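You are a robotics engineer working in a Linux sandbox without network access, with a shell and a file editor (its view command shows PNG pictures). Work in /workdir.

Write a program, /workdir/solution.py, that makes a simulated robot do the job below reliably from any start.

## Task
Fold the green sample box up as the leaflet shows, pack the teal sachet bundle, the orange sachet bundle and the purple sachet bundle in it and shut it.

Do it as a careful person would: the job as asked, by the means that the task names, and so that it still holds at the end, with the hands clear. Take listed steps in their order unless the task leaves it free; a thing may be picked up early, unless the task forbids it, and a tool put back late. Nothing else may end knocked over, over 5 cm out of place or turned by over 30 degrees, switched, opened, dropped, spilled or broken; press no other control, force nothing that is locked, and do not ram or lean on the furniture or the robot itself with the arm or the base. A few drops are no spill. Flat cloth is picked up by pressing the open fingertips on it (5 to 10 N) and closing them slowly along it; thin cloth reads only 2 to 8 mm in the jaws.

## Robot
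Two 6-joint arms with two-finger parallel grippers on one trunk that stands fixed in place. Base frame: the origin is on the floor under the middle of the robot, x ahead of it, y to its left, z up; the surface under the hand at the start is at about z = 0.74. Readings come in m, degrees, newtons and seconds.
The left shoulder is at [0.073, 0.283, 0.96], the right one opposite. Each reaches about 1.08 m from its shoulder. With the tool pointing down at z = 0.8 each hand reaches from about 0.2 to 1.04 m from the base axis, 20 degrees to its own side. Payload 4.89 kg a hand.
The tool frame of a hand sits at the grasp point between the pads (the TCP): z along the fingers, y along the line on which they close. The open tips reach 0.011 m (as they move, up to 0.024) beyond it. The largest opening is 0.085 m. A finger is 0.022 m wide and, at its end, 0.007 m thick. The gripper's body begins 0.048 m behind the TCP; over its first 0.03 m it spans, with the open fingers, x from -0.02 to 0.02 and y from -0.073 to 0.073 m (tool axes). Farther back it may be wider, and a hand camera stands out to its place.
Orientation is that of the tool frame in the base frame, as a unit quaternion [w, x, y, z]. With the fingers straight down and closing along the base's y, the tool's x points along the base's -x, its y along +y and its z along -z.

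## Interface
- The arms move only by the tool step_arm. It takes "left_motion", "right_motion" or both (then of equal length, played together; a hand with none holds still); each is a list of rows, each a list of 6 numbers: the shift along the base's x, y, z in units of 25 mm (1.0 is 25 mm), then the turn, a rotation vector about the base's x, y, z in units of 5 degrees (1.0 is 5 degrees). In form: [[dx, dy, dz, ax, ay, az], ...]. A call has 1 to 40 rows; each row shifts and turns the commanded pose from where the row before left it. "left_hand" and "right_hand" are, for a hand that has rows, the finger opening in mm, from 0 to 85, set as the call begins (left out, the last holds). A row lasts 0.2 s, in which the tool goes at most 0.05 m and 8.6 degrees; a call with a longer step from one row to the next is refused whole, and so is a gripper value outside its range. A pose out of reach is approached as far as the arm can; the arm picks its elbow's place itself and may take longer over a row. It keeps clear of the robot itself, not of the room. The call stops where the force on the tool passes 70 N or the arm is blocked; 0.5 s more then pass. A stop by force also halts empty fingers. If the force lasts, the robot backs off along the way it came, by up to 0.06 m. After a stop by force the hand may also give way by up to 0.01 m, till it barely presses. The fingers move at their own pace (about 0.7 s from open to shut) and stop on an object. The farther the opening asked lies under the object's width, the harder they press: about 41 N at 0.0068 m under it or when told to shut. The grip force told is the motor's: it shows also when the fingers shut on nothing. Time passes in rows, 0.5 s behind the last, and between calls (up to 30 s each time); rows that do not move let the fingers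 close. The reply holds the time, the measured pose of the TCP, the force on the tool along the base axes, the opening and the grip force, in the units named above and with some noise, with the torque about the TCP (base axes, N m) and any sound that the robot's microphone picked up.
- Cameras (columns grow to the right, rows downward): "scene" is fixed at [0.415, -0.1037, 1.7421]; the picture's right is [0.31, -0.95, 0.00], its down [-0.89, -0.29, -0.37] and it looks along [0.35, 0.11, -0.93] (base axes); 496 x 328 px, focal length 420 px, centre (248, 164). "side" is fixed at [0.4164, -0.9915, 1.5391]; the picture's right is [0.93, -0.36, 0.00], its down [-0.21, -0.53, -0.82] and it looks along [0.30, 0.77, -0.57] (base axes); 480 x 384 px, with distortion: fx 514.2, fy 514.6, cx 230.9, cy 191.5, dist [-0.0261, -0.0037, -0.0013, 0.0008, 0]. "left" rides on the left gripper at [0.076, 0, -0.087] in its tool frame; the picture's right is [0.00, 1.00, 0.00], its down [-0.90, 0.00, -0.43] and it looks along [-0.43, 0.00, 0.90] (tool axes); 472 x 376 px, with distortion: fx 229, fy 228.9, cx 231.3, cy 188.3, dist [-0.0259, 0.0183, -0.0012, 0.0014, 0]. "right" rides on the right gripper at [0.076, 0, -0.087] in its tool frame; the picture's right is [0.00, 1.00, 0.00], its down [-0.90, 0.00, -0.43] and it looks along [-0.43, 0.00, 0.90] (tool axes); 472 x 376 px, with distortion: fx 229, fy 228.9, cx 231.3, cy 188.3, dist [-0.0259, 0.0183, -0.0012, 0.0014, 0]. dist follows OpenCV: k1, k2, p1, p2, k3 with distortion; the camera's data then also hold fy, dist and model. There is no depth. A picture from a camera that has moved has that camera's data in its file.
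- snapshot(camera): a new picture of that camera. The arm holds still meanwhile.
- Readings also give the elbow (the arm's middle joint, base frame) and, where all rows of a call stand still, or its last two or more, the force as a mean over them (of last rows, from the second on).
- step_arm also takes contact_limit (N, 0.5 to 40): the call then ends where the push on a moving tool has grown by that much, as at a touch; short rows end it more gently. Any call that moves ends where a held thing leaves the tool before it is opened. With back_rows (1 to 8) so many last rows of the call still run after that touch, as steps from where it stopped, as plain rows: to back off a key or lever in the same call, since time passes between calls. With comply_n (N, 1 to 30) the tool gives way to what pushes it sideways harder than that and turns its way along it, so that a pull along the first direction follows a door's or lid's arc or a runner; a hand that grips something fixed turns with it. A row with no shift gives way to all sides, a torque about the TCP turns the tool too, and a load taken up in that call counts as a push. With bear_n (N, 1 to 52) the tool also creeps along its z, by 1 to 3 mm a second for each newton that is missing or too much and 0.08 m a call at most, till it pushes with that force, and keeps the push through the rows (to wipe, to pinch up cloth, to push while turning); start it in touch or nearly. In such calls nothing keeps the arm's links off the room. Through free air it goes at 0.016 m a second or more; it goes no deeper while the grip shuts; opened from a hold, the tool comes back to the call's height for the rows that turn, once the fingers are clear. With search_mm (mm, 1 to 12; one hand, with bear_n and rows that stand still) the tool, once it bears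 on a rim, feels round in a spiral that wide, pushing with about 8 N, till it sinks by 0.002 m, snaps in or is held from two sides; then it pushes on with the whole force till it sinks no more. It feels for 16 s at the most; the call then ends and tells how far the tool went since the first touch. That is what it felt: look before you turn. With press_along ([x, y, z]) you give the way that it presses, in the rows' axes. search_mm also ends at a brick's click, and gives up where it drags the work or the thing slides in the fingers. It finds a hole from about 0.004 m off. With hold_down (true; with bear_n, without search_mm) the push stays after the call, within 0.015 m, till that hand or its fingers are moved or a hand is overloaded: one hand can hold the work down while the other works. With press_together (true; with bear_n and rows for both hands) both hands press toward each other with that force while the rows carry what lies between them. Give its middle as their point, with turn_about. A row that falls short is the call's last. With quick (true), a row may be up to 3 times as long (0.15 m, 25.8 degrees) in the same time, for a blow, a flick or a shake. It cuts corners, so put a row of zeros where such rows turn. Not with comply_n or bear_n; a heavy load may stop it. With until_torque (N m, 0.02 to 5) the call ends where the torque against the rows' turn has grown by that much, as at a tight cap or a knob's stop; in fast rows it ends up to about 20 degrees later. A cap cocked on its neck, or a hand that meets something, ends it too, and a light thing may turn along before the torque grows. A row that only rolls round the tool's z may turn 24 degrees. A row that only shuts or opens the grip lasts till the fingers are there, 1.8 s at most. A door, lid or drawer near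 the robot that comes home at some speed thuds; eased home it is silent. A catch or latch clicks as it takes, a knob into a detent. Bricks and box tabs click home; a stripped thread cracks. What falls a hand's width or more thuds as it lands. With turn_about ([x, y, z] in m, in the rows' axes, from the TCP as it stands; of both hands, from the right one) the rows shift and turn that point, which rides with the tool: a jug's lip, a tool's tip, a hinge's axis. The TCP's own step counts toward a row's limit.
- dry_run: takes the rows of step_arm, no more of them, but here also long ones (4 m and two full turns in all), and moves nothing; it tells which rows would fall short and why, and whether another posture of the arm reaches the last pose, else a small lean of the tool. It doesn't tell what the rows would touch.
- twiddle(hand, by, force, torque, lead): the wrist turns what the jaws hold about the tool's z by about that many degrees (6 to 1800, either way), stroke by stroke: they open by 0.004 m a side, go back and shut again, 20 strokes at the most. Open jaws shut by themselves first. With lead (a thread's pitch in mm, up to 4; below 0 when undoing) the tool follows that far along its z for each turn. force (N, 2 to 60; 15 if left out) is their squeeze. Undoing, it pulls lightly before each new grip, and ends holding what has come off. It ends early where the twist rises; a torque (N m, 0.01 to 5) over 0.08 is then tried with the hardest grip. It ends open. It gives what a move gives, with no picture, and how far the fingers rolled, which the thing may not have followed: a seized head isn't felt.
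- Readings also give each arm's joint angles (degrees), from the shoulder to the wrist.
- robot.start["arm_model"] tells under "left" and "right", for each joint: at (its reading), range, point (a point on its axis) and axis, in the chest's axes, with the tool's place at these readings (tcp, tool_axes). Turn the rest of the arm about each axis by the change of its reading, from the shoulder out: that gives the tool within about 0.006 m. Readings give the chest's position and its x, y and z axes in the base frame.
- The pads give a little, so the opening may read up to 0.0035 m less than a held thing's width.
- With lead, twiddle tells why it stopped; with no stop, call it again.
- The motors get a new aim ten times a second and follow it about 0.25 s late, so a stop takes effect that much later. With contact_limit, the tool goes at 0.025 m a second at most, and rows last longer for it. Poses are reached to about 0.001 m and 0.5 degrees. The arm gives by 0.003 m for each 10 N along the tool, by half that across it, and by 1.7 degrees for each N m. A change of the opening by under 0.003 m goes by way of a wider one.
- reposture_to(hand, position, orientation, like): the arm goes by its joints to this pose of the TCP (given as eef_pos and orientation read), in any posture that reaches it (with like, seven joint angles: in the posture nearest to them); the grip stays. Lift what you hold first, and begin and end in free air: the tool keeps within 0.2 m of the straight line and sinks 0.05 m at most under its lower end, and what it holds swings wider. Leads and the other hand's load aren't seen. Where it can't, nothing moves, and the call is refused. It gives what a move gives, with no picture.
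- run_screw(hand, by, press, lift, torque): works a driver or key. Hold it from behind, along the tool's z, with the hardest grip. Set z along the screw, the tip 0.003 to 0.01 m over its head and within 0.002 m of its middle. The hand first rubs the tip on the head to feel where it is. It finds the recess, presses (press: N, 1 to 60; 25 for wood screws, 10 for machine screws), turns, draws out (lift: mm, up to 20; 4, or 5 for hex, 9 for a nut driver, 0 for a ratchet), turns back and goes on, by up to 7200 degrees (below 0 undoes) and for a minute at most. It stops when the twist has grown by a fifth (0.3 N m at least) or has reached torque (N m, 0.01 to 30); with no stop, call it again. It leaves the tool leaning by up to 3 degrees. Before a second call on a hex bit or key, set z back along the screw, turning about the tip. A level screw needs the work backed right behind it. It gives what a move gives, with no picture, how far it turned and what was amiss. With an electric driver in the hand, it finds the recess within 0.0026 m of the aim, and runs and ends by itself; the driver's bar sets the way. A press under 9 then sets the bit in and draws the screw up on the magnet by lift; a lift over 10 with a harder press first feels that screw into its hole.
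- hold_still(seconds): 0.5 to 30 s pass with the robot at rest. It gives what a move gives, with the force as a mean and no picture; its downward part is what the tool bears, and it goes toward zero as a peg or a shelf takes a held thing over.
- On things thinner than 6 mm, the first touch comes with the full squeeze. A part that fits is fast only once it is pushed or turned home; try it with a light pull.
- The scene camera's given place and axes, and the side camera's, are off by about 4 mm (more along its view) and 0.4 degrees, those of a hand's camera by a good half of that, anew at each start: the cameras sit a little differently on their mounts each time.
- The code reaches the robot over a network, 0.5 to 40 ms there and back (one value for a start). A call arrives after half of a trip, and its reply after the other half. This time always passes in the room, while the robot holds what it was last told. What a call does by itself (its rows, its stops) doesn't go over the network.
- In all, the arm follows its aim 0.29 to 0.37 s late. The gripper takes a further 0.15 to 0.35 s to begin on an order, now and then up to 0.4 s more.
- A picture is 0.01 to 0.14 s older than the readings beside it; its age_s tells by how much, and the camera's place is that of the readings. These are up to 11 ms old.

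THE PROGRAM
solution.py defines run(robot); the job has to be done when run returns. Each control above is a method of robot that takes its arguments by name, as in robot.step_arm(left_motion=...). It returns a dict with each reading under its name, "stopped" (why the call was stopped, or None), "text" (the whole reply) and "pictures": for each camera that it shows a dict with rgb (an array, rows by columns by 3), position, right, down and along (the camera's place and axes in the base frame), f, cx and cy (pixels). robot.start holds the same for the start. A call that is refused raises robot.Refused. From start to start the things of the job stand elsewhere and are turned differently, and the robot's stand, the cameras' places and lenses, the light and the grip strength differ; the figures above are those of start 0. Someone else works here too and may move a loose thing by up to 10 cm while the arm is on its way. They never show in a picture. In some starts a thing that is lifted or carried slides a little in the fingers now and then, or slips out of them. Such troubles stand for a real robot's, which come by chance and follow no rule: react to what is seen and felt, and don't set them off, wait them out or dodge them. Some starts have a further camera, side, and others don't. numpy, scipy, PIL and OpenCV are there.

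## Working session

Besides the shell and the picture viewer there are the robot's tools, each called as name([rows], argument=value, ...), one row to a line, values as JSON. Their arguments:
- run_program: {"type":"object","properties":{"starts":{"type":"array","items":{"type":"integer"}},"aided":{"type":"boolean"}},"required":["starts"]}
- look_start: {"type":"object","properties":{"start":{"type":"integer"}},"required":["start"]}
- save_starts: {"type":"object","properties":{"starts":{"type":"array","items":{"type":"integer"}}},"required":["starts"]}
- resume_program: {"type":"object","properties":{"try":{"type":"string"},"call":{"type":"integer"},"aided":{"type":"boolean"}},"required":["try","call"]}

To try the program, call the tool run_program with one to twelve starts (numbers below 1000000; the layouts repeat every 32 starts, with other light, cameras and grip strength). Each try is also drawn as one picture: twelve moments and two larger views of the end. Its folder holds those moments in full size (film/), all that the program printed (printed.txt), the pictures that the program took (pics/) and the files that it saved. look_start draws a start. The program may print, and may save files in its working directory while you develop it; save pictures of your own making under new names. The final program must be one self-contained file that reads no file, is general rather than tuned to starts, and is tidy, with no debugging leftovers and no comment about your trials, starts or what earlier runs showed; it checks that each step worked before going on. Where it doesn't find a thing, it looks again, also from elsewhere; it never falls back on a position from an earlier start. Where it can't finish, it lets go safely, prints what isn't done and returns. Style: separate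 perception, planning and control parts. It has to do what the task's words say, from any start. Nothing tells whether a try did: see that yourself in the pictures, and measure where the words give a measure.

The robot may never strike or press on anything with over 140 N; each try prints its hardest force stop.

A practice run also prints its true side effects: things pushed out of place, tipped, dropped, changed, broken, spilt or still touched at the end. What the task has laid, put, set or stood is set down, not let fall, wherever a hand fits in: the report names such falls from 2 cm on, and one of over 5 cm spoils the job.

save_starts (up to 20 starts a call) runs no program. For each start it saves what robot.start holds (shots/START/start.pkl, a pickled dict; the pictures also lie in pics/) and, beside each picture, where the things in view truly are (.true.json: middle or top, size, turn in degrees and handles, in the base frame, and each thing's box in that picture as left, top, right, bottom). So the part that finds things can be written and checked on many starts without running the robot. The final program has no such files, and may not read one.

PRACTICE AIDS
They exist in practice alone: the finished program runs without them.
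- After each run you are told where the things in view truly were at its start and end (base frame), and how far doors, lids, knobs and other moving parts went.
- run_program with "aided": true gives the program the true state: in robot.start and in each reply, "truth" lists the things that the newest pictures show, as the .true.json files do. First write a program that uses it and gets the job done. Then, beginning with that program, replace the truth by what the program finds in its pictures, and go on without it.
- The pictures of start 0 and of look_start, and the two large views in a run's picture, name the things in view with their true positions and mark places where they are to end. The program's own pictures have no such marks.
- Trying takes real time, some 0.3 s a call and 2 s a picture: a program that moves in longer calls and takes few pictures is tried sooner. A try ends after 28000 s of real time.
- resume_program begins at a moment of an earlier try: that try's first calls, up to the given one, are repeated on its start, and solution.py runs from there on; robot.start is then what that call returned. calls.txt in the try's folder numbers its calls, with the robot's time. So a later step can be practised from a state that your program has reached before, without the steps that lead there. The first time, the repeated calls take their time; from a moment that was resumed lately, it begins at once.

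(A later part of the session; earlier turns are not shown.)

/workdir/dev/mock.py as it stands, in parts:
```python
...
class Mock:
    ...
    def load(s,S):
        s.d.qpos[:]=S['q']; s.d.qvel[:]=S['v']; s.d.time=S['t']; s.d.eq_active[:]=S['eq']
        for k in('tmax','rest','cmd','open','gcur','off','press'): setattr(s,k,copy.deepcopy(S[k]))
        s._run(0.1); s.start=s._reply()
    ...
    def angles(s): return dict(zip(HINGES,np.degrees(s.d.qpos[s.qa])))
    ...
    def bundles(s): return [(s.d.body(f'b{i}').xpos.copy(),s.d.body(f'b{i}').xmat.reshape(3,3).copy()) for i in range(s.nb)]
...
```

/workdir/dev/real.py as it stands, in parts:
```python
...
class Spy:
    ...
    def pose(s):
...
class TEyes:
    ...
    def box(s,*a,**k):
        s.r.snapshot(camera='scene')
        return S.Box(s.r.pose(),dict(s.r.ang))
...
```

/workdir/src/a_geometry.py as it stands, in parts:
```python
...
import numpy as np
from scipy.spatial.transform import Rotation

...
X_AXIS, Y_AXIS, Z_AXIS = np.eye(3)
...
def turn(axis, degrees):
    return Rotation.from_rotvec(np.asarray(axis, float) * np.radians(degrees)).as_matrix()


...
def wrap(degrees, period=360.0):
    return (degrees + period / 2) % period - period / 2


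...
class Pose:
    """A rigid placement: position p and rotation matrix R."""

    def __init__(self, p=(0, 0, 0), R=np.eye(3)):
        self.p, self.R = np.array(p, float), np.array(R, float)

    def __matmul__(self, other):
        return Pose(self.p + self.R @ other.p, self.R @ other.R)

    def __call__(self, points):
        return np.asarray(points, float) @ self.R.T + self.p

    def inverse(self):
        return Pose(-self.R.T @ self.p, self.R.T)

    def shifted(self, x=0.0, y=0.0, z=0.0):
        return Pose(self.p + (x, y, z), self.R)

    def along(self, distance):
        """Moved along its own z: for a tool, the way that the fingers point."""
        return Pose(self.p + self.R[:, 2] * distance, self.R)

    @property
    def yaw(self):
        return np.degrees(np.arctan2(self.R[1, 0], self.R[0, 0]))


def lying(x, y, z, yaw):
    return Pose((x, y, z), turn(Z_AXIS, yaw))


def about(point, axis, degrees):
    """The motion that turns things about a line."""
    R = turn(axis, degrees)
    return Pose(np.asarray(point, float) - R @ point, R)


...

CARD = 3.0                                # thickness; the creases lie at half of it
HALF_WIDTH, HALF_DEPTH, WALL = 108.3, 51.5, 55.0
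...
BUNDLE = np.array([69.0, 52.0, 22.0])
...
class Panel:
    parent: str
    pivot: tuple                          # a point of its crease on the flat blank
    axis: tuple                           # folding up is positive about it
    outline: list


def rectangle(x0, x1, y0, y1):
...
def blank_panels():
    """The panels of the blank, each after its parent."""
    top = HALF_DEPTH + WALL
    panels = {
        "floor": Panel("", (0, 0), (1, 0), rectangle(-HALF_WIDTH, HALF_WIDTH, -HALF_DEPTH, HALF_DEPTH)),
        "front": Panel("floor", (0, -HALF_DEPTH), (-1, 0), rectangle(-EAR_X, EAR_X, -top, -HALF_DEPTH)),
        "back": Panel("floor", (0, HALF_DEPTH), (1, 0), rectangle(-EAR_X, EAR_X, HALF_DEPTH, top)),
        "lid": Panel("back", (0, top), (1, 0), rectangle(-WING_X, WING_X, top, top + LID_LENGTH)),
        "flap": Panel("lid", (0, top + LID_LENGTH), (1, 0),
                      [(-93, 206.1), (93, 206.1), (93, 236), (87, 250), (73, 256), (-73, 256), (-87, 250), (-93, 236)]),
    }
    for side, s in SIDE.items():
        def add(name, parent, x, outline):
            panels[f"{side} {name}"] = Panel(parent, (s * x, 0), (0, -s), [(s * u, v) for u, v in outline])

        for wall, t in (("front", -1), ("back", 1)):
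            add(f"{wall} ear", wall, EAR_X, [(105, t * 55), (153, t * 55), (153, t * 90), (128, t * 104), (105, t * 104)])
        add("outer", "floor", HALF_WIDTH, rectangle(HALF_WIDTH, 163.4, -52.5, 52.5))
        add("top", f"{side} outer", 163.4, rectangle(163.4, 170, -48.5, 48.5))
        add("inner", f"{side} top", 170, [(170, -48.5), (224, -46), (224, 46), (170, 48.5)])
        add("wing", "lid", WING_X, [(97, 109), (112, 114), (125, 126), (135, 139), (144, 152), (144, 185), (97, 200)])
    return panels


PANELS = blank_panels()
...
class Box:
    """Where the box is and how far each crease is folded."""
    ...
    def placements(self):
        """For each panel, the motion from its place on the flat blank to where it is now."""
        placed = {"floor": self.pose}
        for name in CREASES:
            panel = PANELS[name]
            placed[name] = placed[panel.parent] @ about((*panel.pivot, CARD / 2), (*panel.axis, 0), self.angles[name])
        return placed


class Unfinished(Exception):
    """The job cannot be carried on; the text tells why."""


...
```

View /workdir/dev/a.png

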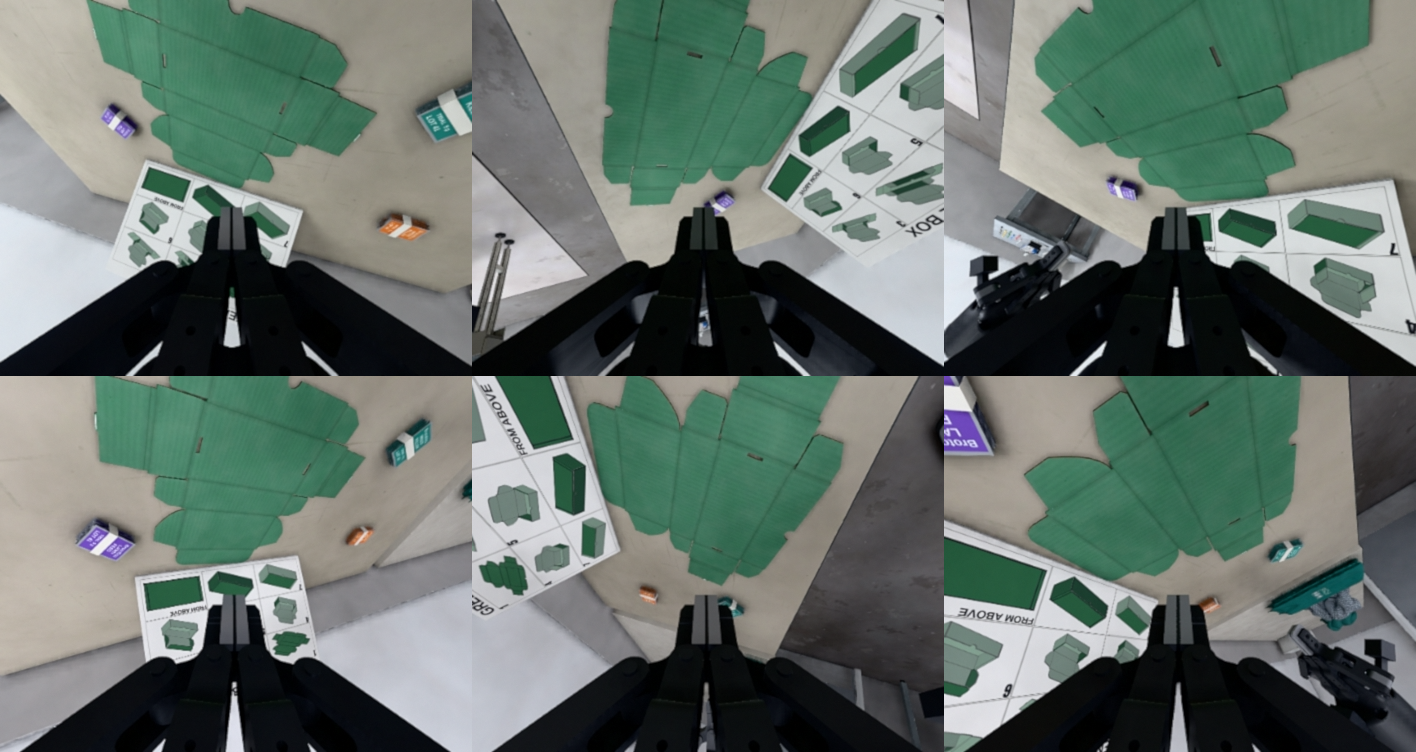

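```bash
cd /workdir; python3 - <<'E'
s=open('src/a_geometry.py').read()
s=s.replace("    return Rotation.from_rotvec(np.asarray(axis, float) * np.radians(degrees)).as_matrix()","    return cv2.Rodrigues(np.asarray(axis, float) * np.radians(degrees))[0]")
s=s.replace("from scipy.spatial","from scipy.optimize import least_squares\nfrom scipy.spatial")
s=s.replace("CARD = 3.0 ","TABLE_Z = 740.0\nCARD = 3.0 ")
s=s.replace('''    outline: list

''','''    outline: list                         # convex

    def rim(self, spacing):
        """Points along the outline on the flat blank, and the outward direction at each."""
        corners, points, outward = np.array(self.outline, float), [], []
        for first, last in zip(corners, np.roll(corners, -1, axis=0)):
            length = np.linalg.norm(last - first)
            count = max(1, round(length / spacing))
            normal = (last - first)[::-1] * (1, -1) / length
            points += [first + (last - first) * (k + 0.5) / count for k in range(count)]
            outward += [normal * np.sign(normal @ (first - corners.mean(axis=0)))] * count
        return np.array(points), np.array(outward)

''',1)
s=s.replace('''def about(point''','''def raised(points, z):
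    return np.c_[points, np.full(len(points), z)]


def about(point''')
s=s.replace('''        return placed

''','''        return placed

    def with_angles(self, angles):
        return Box(self.pose, {**self.angles, **angles})

''',1)
open('src/a_geometry.py','w').write(s)
E
cat > src/b_perception.py <<'E'
# ======================================================================================
# Perception
# ======================================================================================

HUES = {"green": (120, 172), "teal": (172, 207), "orange": (5, 42), "purple": (232, 290)}
CELL = 4.0                                # of the maps of the table
MAP_X, MAP_Y = np.arange(420, 1300, CELL), np.arange(-680, 680, CELL)
MAP_POINTS = np.stack([*np.meshgrid(MAP_X, MAP_Y, indexing="ij"), np.full((len(MAP_X), len(MAP_Y)), TABLE_Z)], axis=-1)
RIMS = {name: panel.rim(5.0) for name, panel in PANELS.items()}


def cell_of(points):
    """Column and row of points in the maps of the table."""
    return (np.asarray(points)[..., 1::-1] - (MAP_Y[0], MAP_X[0])) / CELL


def sample(image, pixels):
    """The image's values at (column, row) pairs, which form a 2D array; zero outside it."""
    return cv2.remap(image.astype(np.float32), pixels.astype(np.float32), None, cv2.INTER_LINEAR)


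def disc(radius):
    return cv2.getStructuringElement(cv2.MORPH_ELLIPSE, (2 * radius + 1,) * 2)


def grown(mask, radius):
    return cv2.dilate(mask.astype(np.uint8), disc(radius)) > 0


def shrunk(mask, radius):
    return ~grown(~mask, radius)


def filled(polygons, shape):
    mask = np.zeros(shape[:2], np.uint8)
    for polygon in polygons:
        cv2.fillConvexPoly(mask, np.round(np.clip(polygon, -5000, 5000) * 8).astype(np.int32), 1, shift=3)
    return mask > 0


def faces(box, eye):
    """For each panel its placement and the height on the flat blank of the face that is turned to the eye."""
    return {name: (placed, CARD * (placed.inverse()(eye)[2] > CARD / 2)) for name, placed in box.placements().items()}


def face_corners(box, eye):
    return [placed(raised(PANELS[name].outline, z)) for name, (placed, z) in faces(box, eye).items()]


class Picture:
    """A camera picture without distortion, with colours that are scaled to make the table white."""

    def __init__(self, name, data, mount):
        self.name = name
        self.K = np.array([[data["f"], 0, data["cx"]], [0, data.get("fy", data["f"]), data["cy"]], [0, 0, 1]])
        axes = Rotation.from_matrix(np.c_[data["right"], data["down"], data["along"]]).as_matrix()
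        self.camera = Pose(np.array(data["position"]) * 1000, axes) @ mount
        rgb = cv2.undistort(np.asarray(data["rgb"], np.float32), self.K, np.array(data.get("dist", [0.0] * 5), float))
        self.rgb = rgb / self._table_colour(rgb)
        self.hue, self.saturation, self.value = cv2.split(cv2.cvtColor(self.rgb, cv2.COLOR_RGB2HSV))
        self.green = self.coloured("green")
        self.hidden = grown(shrunk((self.value < 0.24) & ~self.green, 3), 7) & ~self.green

    def _table_colour(self, rgb):
        seen = self.from_above(rgb)[(MAP_X > 680) & (MAP_X < 1000)].reshape(-1, 3)
        plain = seen[(seen.min(axis=1) > 70) & (seen.min(axis=1) > 0.62 * seen.max(axis=1))]
        return np.median(plain if len(plain) > 50 else rgb.reshape(-1, 3), axis=0).astype(np.float32) + 1

    def coloured(self, colour):
        low, high = HUES[colour]
        return (self.hue > low) & (self.hue < high) & (self.saturation > 0.3) & (self.saturation * self.value > 0.06)

    def project(self, points, mount=Pose()):
        seen = (self.camera @ mount).inverse()(points) @ self.K.T
        return seen[..., :2] / np.maximum(seen[..., 2:], 1.0)

    def locate(self, pixels, z):
        """The points at a height that are seen at these pixels."""
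        rays = raised(pixels, 1.0) @ np.linalg.inv(self.K).T @ self.camera.R.T
        return self.camera.p + rays * (z - self.camera.p[2]) / np.minimum(rays[:, 2:], -1e-3)

    def from_above(self, image, height=0.0):
        return sample(image, self.project(MAP_POINTS + (0, 0, height)))

    def evidence(self):
        """Positive where the box is seen, negative where something else is, zero where the view is blocked."""
        return np.where(self.hidden, 0.0, np.where(self.green, 1.0, -1.0))

    def silhouette(self, box):
        return filled([self.project(corners) for corners in face_corners(box, self.camera.p)], self.rgb.shape)

    def contour_matches(self, box, reach):
        """Pairs points on the outline of a supposed box with the nearby places where the green ends.

        Returns their panels, their places on the flat blank, the pixels found and the outline's normals.
        """
        panels, flat, pixels, normals = [], [], [], []
        for name, (placed, z) in faces(box, self.camera.p).items():
            points, outward = RIMS[name]
            at, out, on = (self.project(placed(raised(points + shift, z))) for shift in (0, outward, outward[:, ::-1] * (1, -1)))
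            normal = (on - at)[:, ::-1] * (1, -1)
            normal *= np.sign(np.sum(normal * (out - at), axis=1, keepdims=True)) / (np.linalg.norm(normal, axis=1, keepdims=True) + 1e-9)
            panels += [name] * len(points)
            flat.append(raised(points, z))
            pixels.append(at)
            normals.append(normal)
        panels, flat, pixels, normals = np.array(panels), np.vstack(flat), np.vstack(pixels), np.vstack(normals)

        def across(image, offsets):
            return sample(image, pixels[:, None] + np.asarray(offsets)[..., None] * normals[:, None])

        drawn = across(self.silhouette(box), [-2, 2, 4, reach + 2]) > 0.5
        offsets = np.arange(-reach, reach + 0.1, 0.5)
        greenness = self.rgb[..., 1] - self.rgb[..., 0]
        fall = across(greenness, offsets - 1) - across(greenness, offsets + 1)
        fall *= (across(self.green, offsets - 2) > 0.5) & (across(~self.green & ~self.hidden, offsets + 2.5) > 0.5)
        found = offsets[np.argmax(fall * (1 - 0.4 * np.abs(offsets) / reach), axis=1)][:, None]
        fine = found + np.arange(-2, 2.1, 0.5)
        slope = np.maximum(across(greenness, fine - 0.5) - across(greenness, fine + 0.5), 0) ** 2 + 1e-9
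        found = np.sum(slope * fine, axis=1) / np.sum(slope, axis=1)
        good = drawn[:, 0] & ~drawn[:, 1:].any(axis=1) & (fall.max(axis=1) > 0.06)
        return panels[good], flat[good], (pixels + found[:, None] * normals)[good], normals[good]


def search_box(pictures, box, yaws):
    """The box, with its creases as they are, at the place and at that of the yaws which the pictures bear out best."""
    views = [(picture.camera.p, picture.from_above(picture.evidence())) for picture in pictures]
    half, best = 90, (-np.inf, None)
    for yaw in yaws:
        turned = Box(lying(*box.pose.p, yaw), box.angles)
        score = 0
        for eye, evidence in views:
            shadows = [eye + (corners - eye) * (eye[2] - TABLE_Z) / (eye[2] - corners[:, 2:]) for corners in face_corners(turned, eye)]
            stamp = filled([cell_of(shadow) - cell_of(box.pose.p) + half for shadow in shadows], (2 * half + 1,) * 2)
            score = score + cv2.filter2D(evidence, -1, stamp.astype(np.float32), borderType=cv2.BORDER_CONSTANT)
        if score.max() > best[0]:
            best = score.max(), lying(*MAP_POINTS[np.unravel_index(score.argmax(), score.shape)], yaw)
    return Box(best[1], box.angles)


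def fit_box(pictures, box, creases=(), cameras=(), reaches=(12, 7, 4, 3)):
    """Adjusts the box's place, some of its creases and the mounts of some cameras till its outline fits the pictures.

    Returns the box and, by camera, the correction of its mount.
    """
    spread = np.array([100.0, 100.0, 30.0] + [3.0] * len(creases) + [1.0, 1.0, 1.0, 0.12, 0.12, 0.12] * len(cameras))

    def changed(change):
        bends, shifts = change[3:3 + len(creases)], change[3 + len(creases):].reshape(-1, 6)
        moved = Box(lying(*(box.pose.p + (*change[:2], 0)), box.pose.yaw + change[2]), box.angles)
        return (moved.with_angles({name: box.angles[name] + bend for name, bend in zip(creases, bends)}),
                {name: Pose(shift[:3], turn(shift[3:], 1)) for name, shift in zip(cameras, shifts)})

    def misses(change, matches):
        supposed, mounts = changed(change)
        placed, parts = supposed.placements(), [change / spread]
        for picture, (panels, flat, pixels, normals) in zip(pictures, matches):
            points = np.empty_like(flat)
            for name in set(panels):
                points[panels == name] = placed[name](flat[panels == name])
            miss = np.sum((picture.project(points, mounts.get(picture.name, Pose())) - pixels) * normals, axis=1)
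            parts.append(miss / (1 + (miss / tolerance) ** 2) ** 0.4)
        return np.concatenate(parts)

    change = np.zeros(len(spread))
    for reach in reaches:
        tolerance = reach / 4
        matches = [picture.contour_matches(changed(change)[0], reach) for picture in pictures]
        change = least_squares(misses, change, args=(matches,), max_nfev=8, diff_step=None, x_scale="jac").x
    return changed(change)


def agreement(pictures, box):
    """Pixels in which the pictures bear a supposed box out, less those in which they speak against it."""
    return sum(picture.evidence()[picture.silhouette(box)].sum() for picture in pictures)
E
cat > dev/pt.py <<'E'
import sys,glob,json,time; sys.path.insert(0,'/workdir/dev')
from real import *; import vis,cv2
globals().update({k:v for k,v in vars(S).items() if not k.startswith('__')})
def pic(f,mounts={}):
    n=f.split('_')[-1][:-4]; return Picture(n,vis.load(f),mounts.get(n,Pose()))
def truth(s):
    T={}
    for f in glob.glob(f'/workdir/shots/{s%32}/pics/*.true.json'):
        d=json.load(open(f))
        for t in (d if isinstance(d,list) else d['things']): T[t['name']]=t
    class R: pass
    r=R(); r.things=T; r.last={'truth':list(T.values())}
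    return Spy.pose(r),T
def draw(p,box,sc=2,reach=None):
    im=cv2.resize(np.clip(p.rgb*185,0,255).astype(np.uint8)[...,::-1],None,fx=sc,fy=sc,interpolation=cv2.INTER_CUBIC)
    for c in face_corners(box,p.camera.p): cv2.polylines(im,[np.round(np.clip((p.project(c)+.5)*sc-.5,-5000,5000)*8).astype(np.int32)],True,(0,0,255),1,cv2.LINE_AA,3)
    if reach:
        for u in p.contour_matches(box,reach)[2]: cv2.circle(im,tuple(np.round((u+.5)*sc-.5).astype(int)),1,(0,255,255),-1)
    return im
E
python3 - <<'E'
import sys; sys.path.insert(0,'dev')
from pt import *
H={k:[] for k in 'gtop'}
for s in range(32):
    P=[pic(f'shots/{s}/pics/000_{c}.png') for c in('scene','left','right')]; tp,T=truth(s); t0=time.time()
    b=search_box(P,Box(lying(800,0,740,0)),range(0,360,6)); t1=time.time(); b2,_=fit_box(P[1:]+P[:1],b)
    if s%4==0 or np.linalg.norm(b.pose.p-tp.p)>12: print(s,(b.pose.p-tp.p)[:2],round(wrap(b.pose.yaw-tp.yaw)),(b2.pose.p-tp.p)[:2],round(wrap(b2.pose.yaw-tp.yaw),1),round(t1-t0,1),round(time.time()-t1,1))
    for p in P:
        for n in('green sample box','teal sachet bundle','orange sachet bundle','purple sachet bundle'):
            if n not in T: continue
            t=T[n]; u,v=np.meshgrid(np.linspace(-30,30,20),np.linspace(-22,22,15)); Q=lying(*np.array(t['centre'][:2])*1000,743 if n[0]=='g' else 762,t['yaw'])(np.stack([u,v,0*u],-1))
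            q=sample(np.dstack([p.hue,p.saturation,p.value]),np.round(p.project(Q))).reshape(-1,3); q=q[(q[:,1]>.3)&(q[:,2]>.25)]
            if len(q)>120: H[n[0]].append(np.r_[np.percentile(q[:,0],[10,50,90]),np.median(q[:,1:],0)])
for k in H: print(k,len(H[k]),np.percentile(H[k],[0,3,50,97,100],axis=0).T.round(2).tolist())
E
```

```text
0 [-0.7 -4.4] 3 [0.3 1.1] -0.1 2.4 0.7
4 [-1.2 -4.8] 0 [-2.2 -1.1] 0.2 2.5 0.7
8 [0.6 1.1] 2 [1.2 1.9] -0.0 2.3 0.7
12 [  2.  -10.9] -2 [ 0.1 -4.7] -0.5 2.7 0.6
16 [ 3.  -1.3] 0 [ 3.5 -2.8] -0.4 3.1 0.8
20 [1.8 1.6] -1 [ 0.3 -3.2] 0.1 2.4 0.8
24 [-4.  -6.1] -2 [-2.8 -0.7] 0.7 2.3 0.7
28 [-6.6 -5.3] 2 [-2.3 -1. ] 0.3 1.9 0.5
g 89 [[152.26, 153.28, 157.25, 159.73, 162.23], [153.67, 154.53, 158.38, 160.82, 163.83], [155.11, 155.77, 159.72, 162.42, 165.7], [0.36, 0.43, 0.46, 0.54, 0.55], [0.66, 0.7, 0.81, 0.97, 1.01]]
t 73 [[177.64, 178.29, 181.6, 183.98, 186.7], [182.08, 182.33, 185.77, 188.37, 194.48], [187.06, 187.94, 189.95, 194.74, 210.8], [0.42, 0.43, 0.49, 0.59, 0.68], [0.68, 0.71, 0.91, 1.09, 1.13]]
o 69 [[12.18, 17.1, 20.71, 25.24, 25.6], [17.83, 21.22, 23.76, 27.3, 28.79], [22.52, 22.78, 25.78, 29.05, 31.61], [0.4, 0.44, 0.53, 0.65, 0.71], [1.09, 1.12, 1.26, 1.44, 1.49]]
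p 59 [[211.71, 242.36, 247.32, 249.83, 250.02], [216.34, 247.65, 251.46, 254.29, 254.95], [252.12, 252.95, 255.46, 257.95, 260.7], [0.38, 0.4, 0.47, 0.56, 0.59], [1.09, 1.13, 1.25, 1.41, 1.63]]
```

```bash
cd /workdir; cat > dev/t1.py <<'E'
from pt import *
from collections import defaultdict
res=defaultdict(list)
for s in(26,2,9):
    fs=[f for f in sorted(glob.glob(f'/workdir/runs/036_start{s}/pics/*.png')) if f.endswith(('left.png','right.png'))][:8]
    P=[pic(f) for f in fs]; tp,T=truth(s); t0=time.time()
    b=search_box(P[:4],Box(lying(800,0,740,0)),range(0,360,6)); b,_=fit_box(P,b); b2,M=fit_box(P,b,cameras=('left','right'),reaches=(5,3,3))
    print(s,(b.pose.p-tp.p)[:2],(b2.pose.p-tp.p)[:2],round(wrap(b2.pose.yaw-tp.yaw),2),{k:leg(Pose(),m)*[1,1,1,10,10,10] for k,m in M.items()},round(time.time()-t0,1))
    P=[pic(f,M) for f in fs]
    print('  single',[tuple((fit_box([p],b2,reaches=(3,))[0].pose.p-b2.pose.p)[:2].round(1).tolist()) for p in P])
    for p in P[2:]:
        pan,flat,pix,nor=p.contour_matches(b2,3); q=b2.pose.inverse()(p.locate(pix,743))
        for n,f,g in zip(pan,flat,q):
            pts,out=RIMS[n]; k=np.argmin(np.linalg.norm(pts-f[:2],axis=1)); res[(n.replace('left ','').replace('right ',''),round(abs(f[0])),round(f[1]),)].append((g-f)[:2]@out[k])
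    if s==2: cv2.imwrite('/workdir/dev/a.png',np.vstack([draw(P[k],b2,3,3)[:640] for k in(2,7)]))
last=None
for k in sorted(res):
    if k[0]!=last: print('\n',k[0],end=': '); last=k[0]
    if len(res[k])>5 and (abs(np.median(res[k]))>.7 ): print(f'({k[1]},{k[2]}){np.median(res[k]):+.1f}',end=' ')
E
cd dev; python3 t1.py
```

```text
26 [-3.2  1.1] [-0.9  0.9] 0.08 {'left': array([ 0.8, -0.1, -4.1, -3. ,  1.2,  1.2]), 'right': array([-1.3, -0.2,  0.7, -1.1, -1.2,  1.3])} 7.4
  single [(0.1, -0.1), (-0.2, -0.0), (-0.4, -1.0), (-1.4, -1.1), (0.9, 0.8), (-0.3, 0.4), (-0.0, 0.0), (0.2, 0.3)]
2 [1.  0.2] [0.5 0.5] -0.09 {'left': array([-1.4, -0.6, -3.5, -2.6,  0.6,  0.9]), 'right': array([ 0.4, -0.7,  2.6,  0.1,  1.2, -1.3])} 5.8
  single [(0.5, -0.5), (0.9, 0.2), (-0.0, 0.1), (-0.5, -0.2), (-0.1, -0.1), (-0.0, 0.1), (0.2, 0.2), (0.1, 0.1)]
9 [-2.3  2.1] [0.3 0.3] 0.07 {'left': array([-0.7,  2.4,  0.6, -2.2,  0.5,  1.2]), 'right': array([-0.4, -2.3,  4.7, -0.8, -2.1, -1.2])} 5.8
  single [(0.3, -1.3), (1.1, 1.9), (-0.3, -0.2), (-0.5, -0.0), (0.1, -0.2), (-0.2, 0.4), (-0.2, 0.4), (-0.1, -0.1)]

 back: 
 back ear: (107,104)+1.1 (126,104)-0.8 (130,103)-0.8 (134,100)-0.7 (138,98)-0.8 (143,96)-0.9 (147,94)-0.9 (151,91)-1.1 (153,58)-1.3 
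 flap: (93,234)-0.7 
 front: (2,-106)-9.6 (8,-106)-6.2 
 front ear: (126,-104)-0.7 (130,-103)-0.9 (134,-100)-0.8 (138,-98)-0.9 (143,-96)-0.9 (147,-94)-1.0 (151,-91)-1.2 (153,-88)-0.7 (153,-58)-1.4 
 inner: (224,-8)+0.9 (224,-3)+0.9 (224,3)+1.0 (224,8)+1.0 
 lid: (97,109)+1.6 (97,199)+1.6 
 outer: (163,50)+1.0 
 top: 
 wing: (99,199)+0.8 (142,186)-1.1 (144,154)-0.7 (144,183)-0.9 
```

View /workdir/dev/a.png

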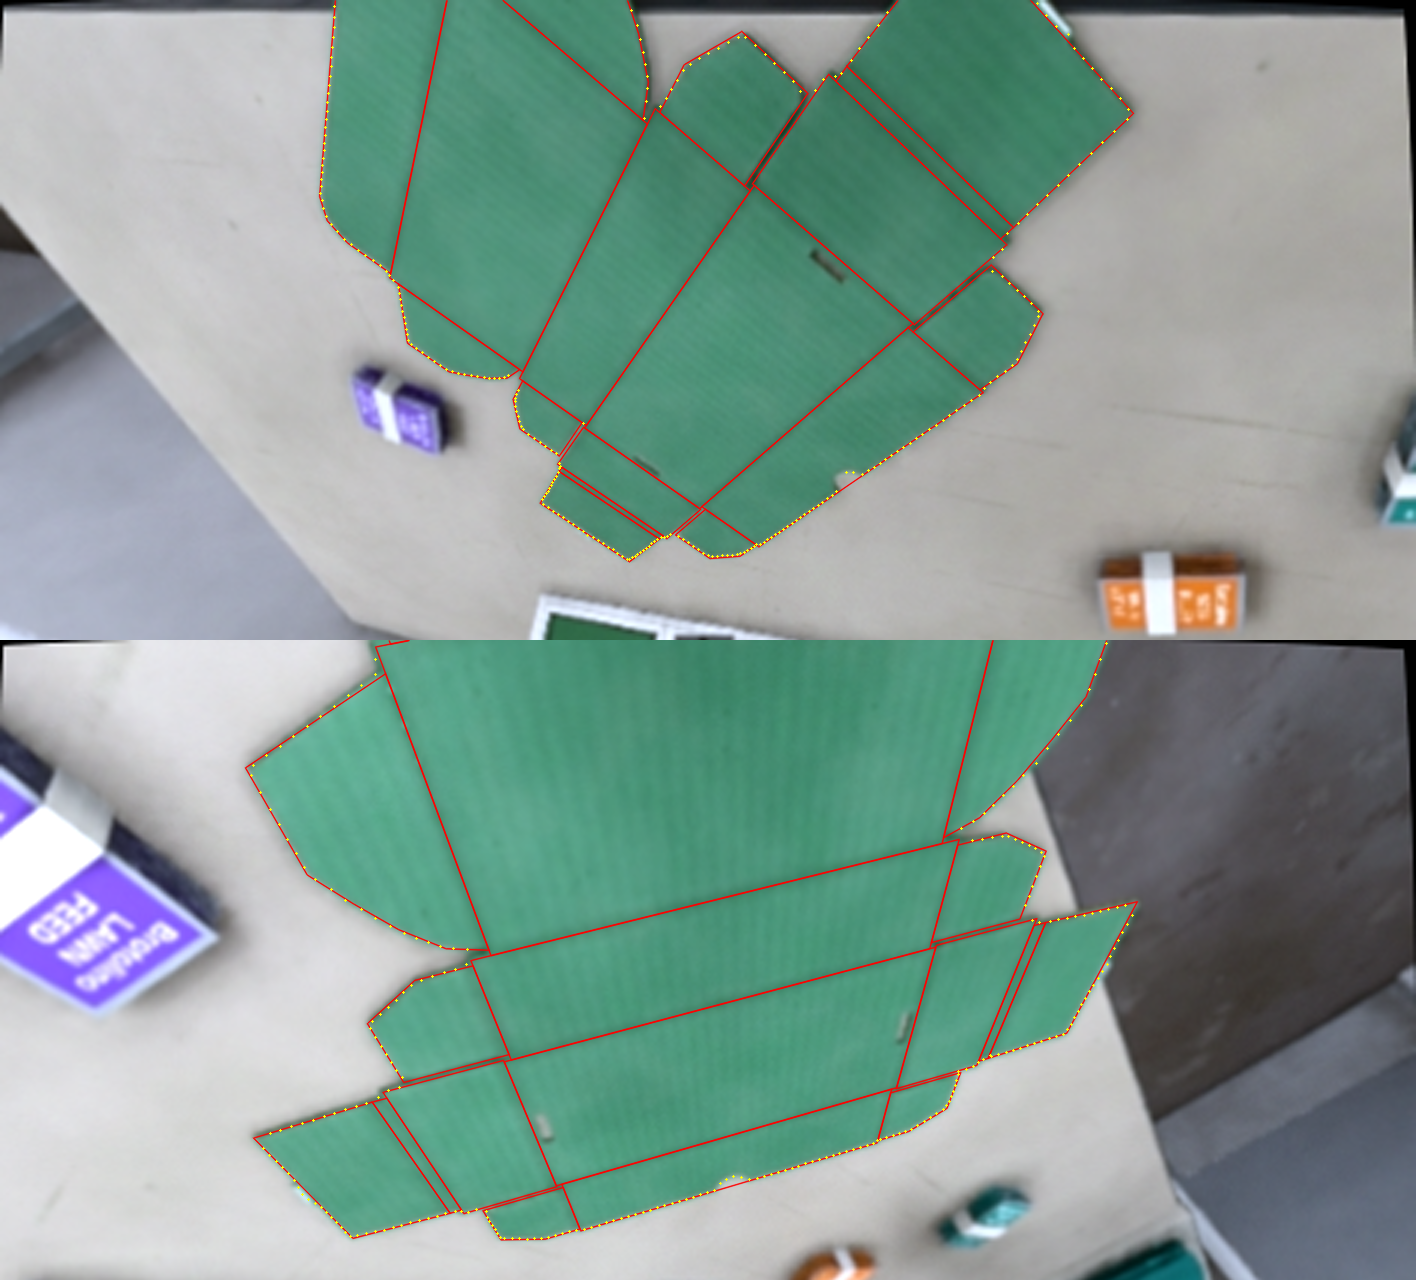

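```bash
cd /workdir; sed -i 's/(153, t \* 55), (153, t \* 90), (128, t \* 104)/(152.5, t * 55), (152.5, t * 89.3), (127, t * 104)/' src/a_geometry.py
sed -i 's/"green": (120, 172), "teal": (172, 207)/"green": (120, 172), "teal": (172, 202)/' src/b_perception.py
cat >> src/b_perception.py <<'E'


class Table:
    """The table's near edge, and how far each place on it is from its other edges and from fixed things."""

    def __init__(self, pictures, box, bundles):
        rises = [np.diff(picture.from_above(picture.value), axis=0) *
                 (picture.from_above(grown(picture.green | picture.hidden, 4))[1:] == 0) *
                 (picture.from_above(np.ones_like(picture.value))[:-1] == 1) for picture in pictures]
        rise = np.clip(rises, -0.15, 0.15)[..., np.abs(MAP_Y) < 450].sum(axis=(0, 2))
        self.edge = MAP_X[np.argmax(rise[MAP_X[1:] < 850])] + CELL / 2

        votes = sum(picture.from_above(np.where(picture.hidden, 0, np.where(picture.bare_table(), 1.0, -0.6)))
                    for picture in pictures)
        loose = filled([cell_of(corners) for corners in face_corners(box, box.pose.p)], votes.shape)
        for pose in bundles.values():
            loose |= np.linalg.norm(MAP_POINTS - pose.p, axis=-1) < 70
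        free = (votes > 0) | grown(loose, 2) | (MAP_POINTS[..., 0] < self.edge + 20)
        free = shrunk(grown(grown(shrunk(free, 2), 2), 2), 2)
        _, regions = cv2.connectedComponents(free.astype(np.uint8))
        self.room = cv2.distanceTransform((regions == regions[0, 0]).astype(np.uint8), cv2.DIST_L2, 5) * CELL

    def clearance(self, points):
        column, row = np.moveaxis(np.round(cell_of(points)).astype(int), -1, 0)
        return self.room[np.clip(row, 0, len(MAP_X) - 1), np.clip(column, 0, len(MAP_Y) - 1)]


def spot_bundle(pictures, colour):
    """Roughly where the pictures show a patch of a bundle's size and colour, or None."""
    kernel = np.pad(disc(8) / disc(8).sum(), 16) - 3 * (disc(24) - np.pad(disc(17), 7)) / (disc(24).sum() - disc(17).sum())
    scores = [cv2.filter2D(picture.from_above(picture.coloured(colour), BUNDLE[2]), -1, kernel) for picture in pictures]
    score = np.maximum(scores, 0).sum(axis=0)
    best = np.unravel_index(score.argmax(), score.shape)
    return MAP_POINTS[best] if max(one[best] for one in scores) > 0.22 else None


def fit_bundle(picture, colour, near, floor=0.0):
    """The pose of a bundle that lies flat near a point, and how well the picture fits that, from 0 to 1."""
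    span = np.arange(-100.0, 101.0)
    points = np.stack([*np.meshgrid(span, span, indexing="ij"), np.zeros((len(span),) * 2)], axis=-1)
    top = points + (*near[:2], TABLE_Z + floor + BUNDLE[2])
    chroma = sample(picture.coloured(colour) * picture.saturation * picture.value, picture.project(top))

    def best_of(yaws):
        results = []
        for yaw in yaws:
            along, across = np.abs(np.moveaxis(points[45:-45, 45:-45] @ turn(Z_AXIS, yaw), -1, 0)[:2])
            printed = np.clip(np.min([BUNDLE[0] / 2 - 1.5 - along, BUNDLE[1] / 2 - 1.5 - across, along - 7], axis=0), 0, 1)
            score = cv2.matchTemplate(chroma, printed.astype(np.float32), cv2.TM_CCORR) / np.linalg.norm(printed)
            row, column = np.unravel_index(score.argmax(), score.shape)
            seen = np.linalg.norm(chroma[row:row + len(printed), column:column + len(printed)])
            results.append((score.max(), score.max() / (seen + 1e-6), lying(*top[row + 55, column + 55, :2], TABLE_Z + floor, yaw)))
        return max(results, key=lambda result: result[0])

    rough = best_of(range(0, 180, 6))[2].yaw
    _, quality, pose = best_of(rough + np.arange(-4, 5))
    return pose, quality
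E
python3 - <<'E'
s=open('/workdir/src/b_perception.py').read()
s=s.replace('''    def project(self''','''    def bare_table(self):
        return (self.saturation < 0.13) & (self.rgb[..., 2] < 1.1 * self.rgb[..., 0]) & (self.value > 0.5) & (self.value < 1.3)

    def project(self''')
open('/workdir/src/b_perception.py','w').write(s)
E
cat > dev/t2.py <<'E'
from pt import *
ims=[]; E=[]
for s in range(32):
    P=[pic(f'/workdir/shots/{s}/pics/000_{c}.png') for c in('scene','left','right')]; tp,T=truth(s); B={}; out=''
    for c in('teal','orange','purple'):
        t=T[c+' sachet bundle']; tc=np.array(t['centre'])*1000; p=spot_bundle(P,c)
        if p is None or np.linalg.norm((p-tc)[:2])>22: out+=f' {c} MISS {p} {tc}'; continue
        B[c]=Pose(p); po,q=max((fit_bundle(x,c,p) for x in P[1:]),key=lambda r:r[1]); e=(po.p-tc)[:2]@turn(Z_AXIS,t['yaw'])[:2,:2]
        E.append((*e,wrap(po.yaw-t['yaw'],180),q))
        if q>.75 and (np.abs(e).max()>6 or abs(E[-1][2])>6): out+=f' {c} {np.array(E[-1])}'
    tb=Table(P,Box(tp),B); print(f'{s}:{tb.edge:.0f}',out,end=' | ')
    im=np.clip(P[0].from_above(P[0].rgb)*185,0,255).astype(np.uint8)[...,::-1].copy(); im[(tb.room>0)&(tb.room<6)]=(0,0,255); im[int((tb.edge-420)/4)]=(255,0,0); ims.append(cv2.resize(im[::-1,::-1],None,fx=.8,fy=.8,interpolation=cv2.INTER_AREA))
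E=np.array(E); g=E[:,3]>.75; np.set_printoptions(precision=2); print(g.sum(),E[g].mean(0),E[g].std(0),np.percentile(E[:,3],[5,20,50,90]))
cv2.imwrite('/workdir/dev/a.png',np.vstack([np.hstack(ims[k:k+5]) for k in range(0,30,5)]))
E
cd dev; python3 t2.py
```

```text
0:578  orange [-9.2  0.6  1.   0.9] | 1:626  | 2:626  orange [0.6 6.3 0.  0.9] | 3:570  | 4:574  | 5:578  orange [-7.  11.4  1.   0.9] | 6:626  | 7:574  | 8:578  | 9:574  teal MISS [872. 676. 740.] [742. 294. 751.] orange [-2.9  8.7  0.   0.9] | 10:630  | 11:626  | 12:678  orange MISS [1024.   56.  740.] [1051.   52.  751.] | 13:574  | 14:574  purple [ 0.9 -6.3  1.   0.8] | 15:578  purple [-6.1  0.6  1.   0.9] | 16:582  orange [-5.8  9.1  1.   0.9] | 17:626  teal [-6.9 -6.1  0.   0.9] orange [-6.   0.9  0.   0.9] | 18:574  purple [-7.1  0.5  0.   0.9] | 19:582  | 20:578  teal [-6.1 17.8 -1.   0.9] purple [-7.2 -0.5  0.   0.9] | 21:574  | 22:630  teal [-6.4  3.1 -1.   0.8] | 23:578  teal [-2.  -6.9 -6.   0.9] | 24:574  purple [-3.3  7.1  0.   0.9] | 25:622  orange MISS [1016.  188.  740.] [1040.  194.  751.] purple [-7.5  2.9 -1.   0.9] | 26:622  teal [-7.5  3.3 -1.   0.9] orange MISS [984. 240. 740.] [1011.  248.  751.] | 27:574  teal [-10.3   4.3  -1.    0.9] orange [13.3 -7.1 -1.   0.8] | 28:574  teal [2.3 9.7 0.  0.9] | 29:578  | 30:630  teal [-7.9  1.4  0.   0.9] | 31:586  teal [-14.5  12.9   0.    0.9] purple [ 8.2  0.1 -1.   0.8] | 86 [-2.34  0.83 -0.26  0.9 ] [3.91 4.24 0.9  0.03] [0.66 0.86 0.9  0.94]
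```

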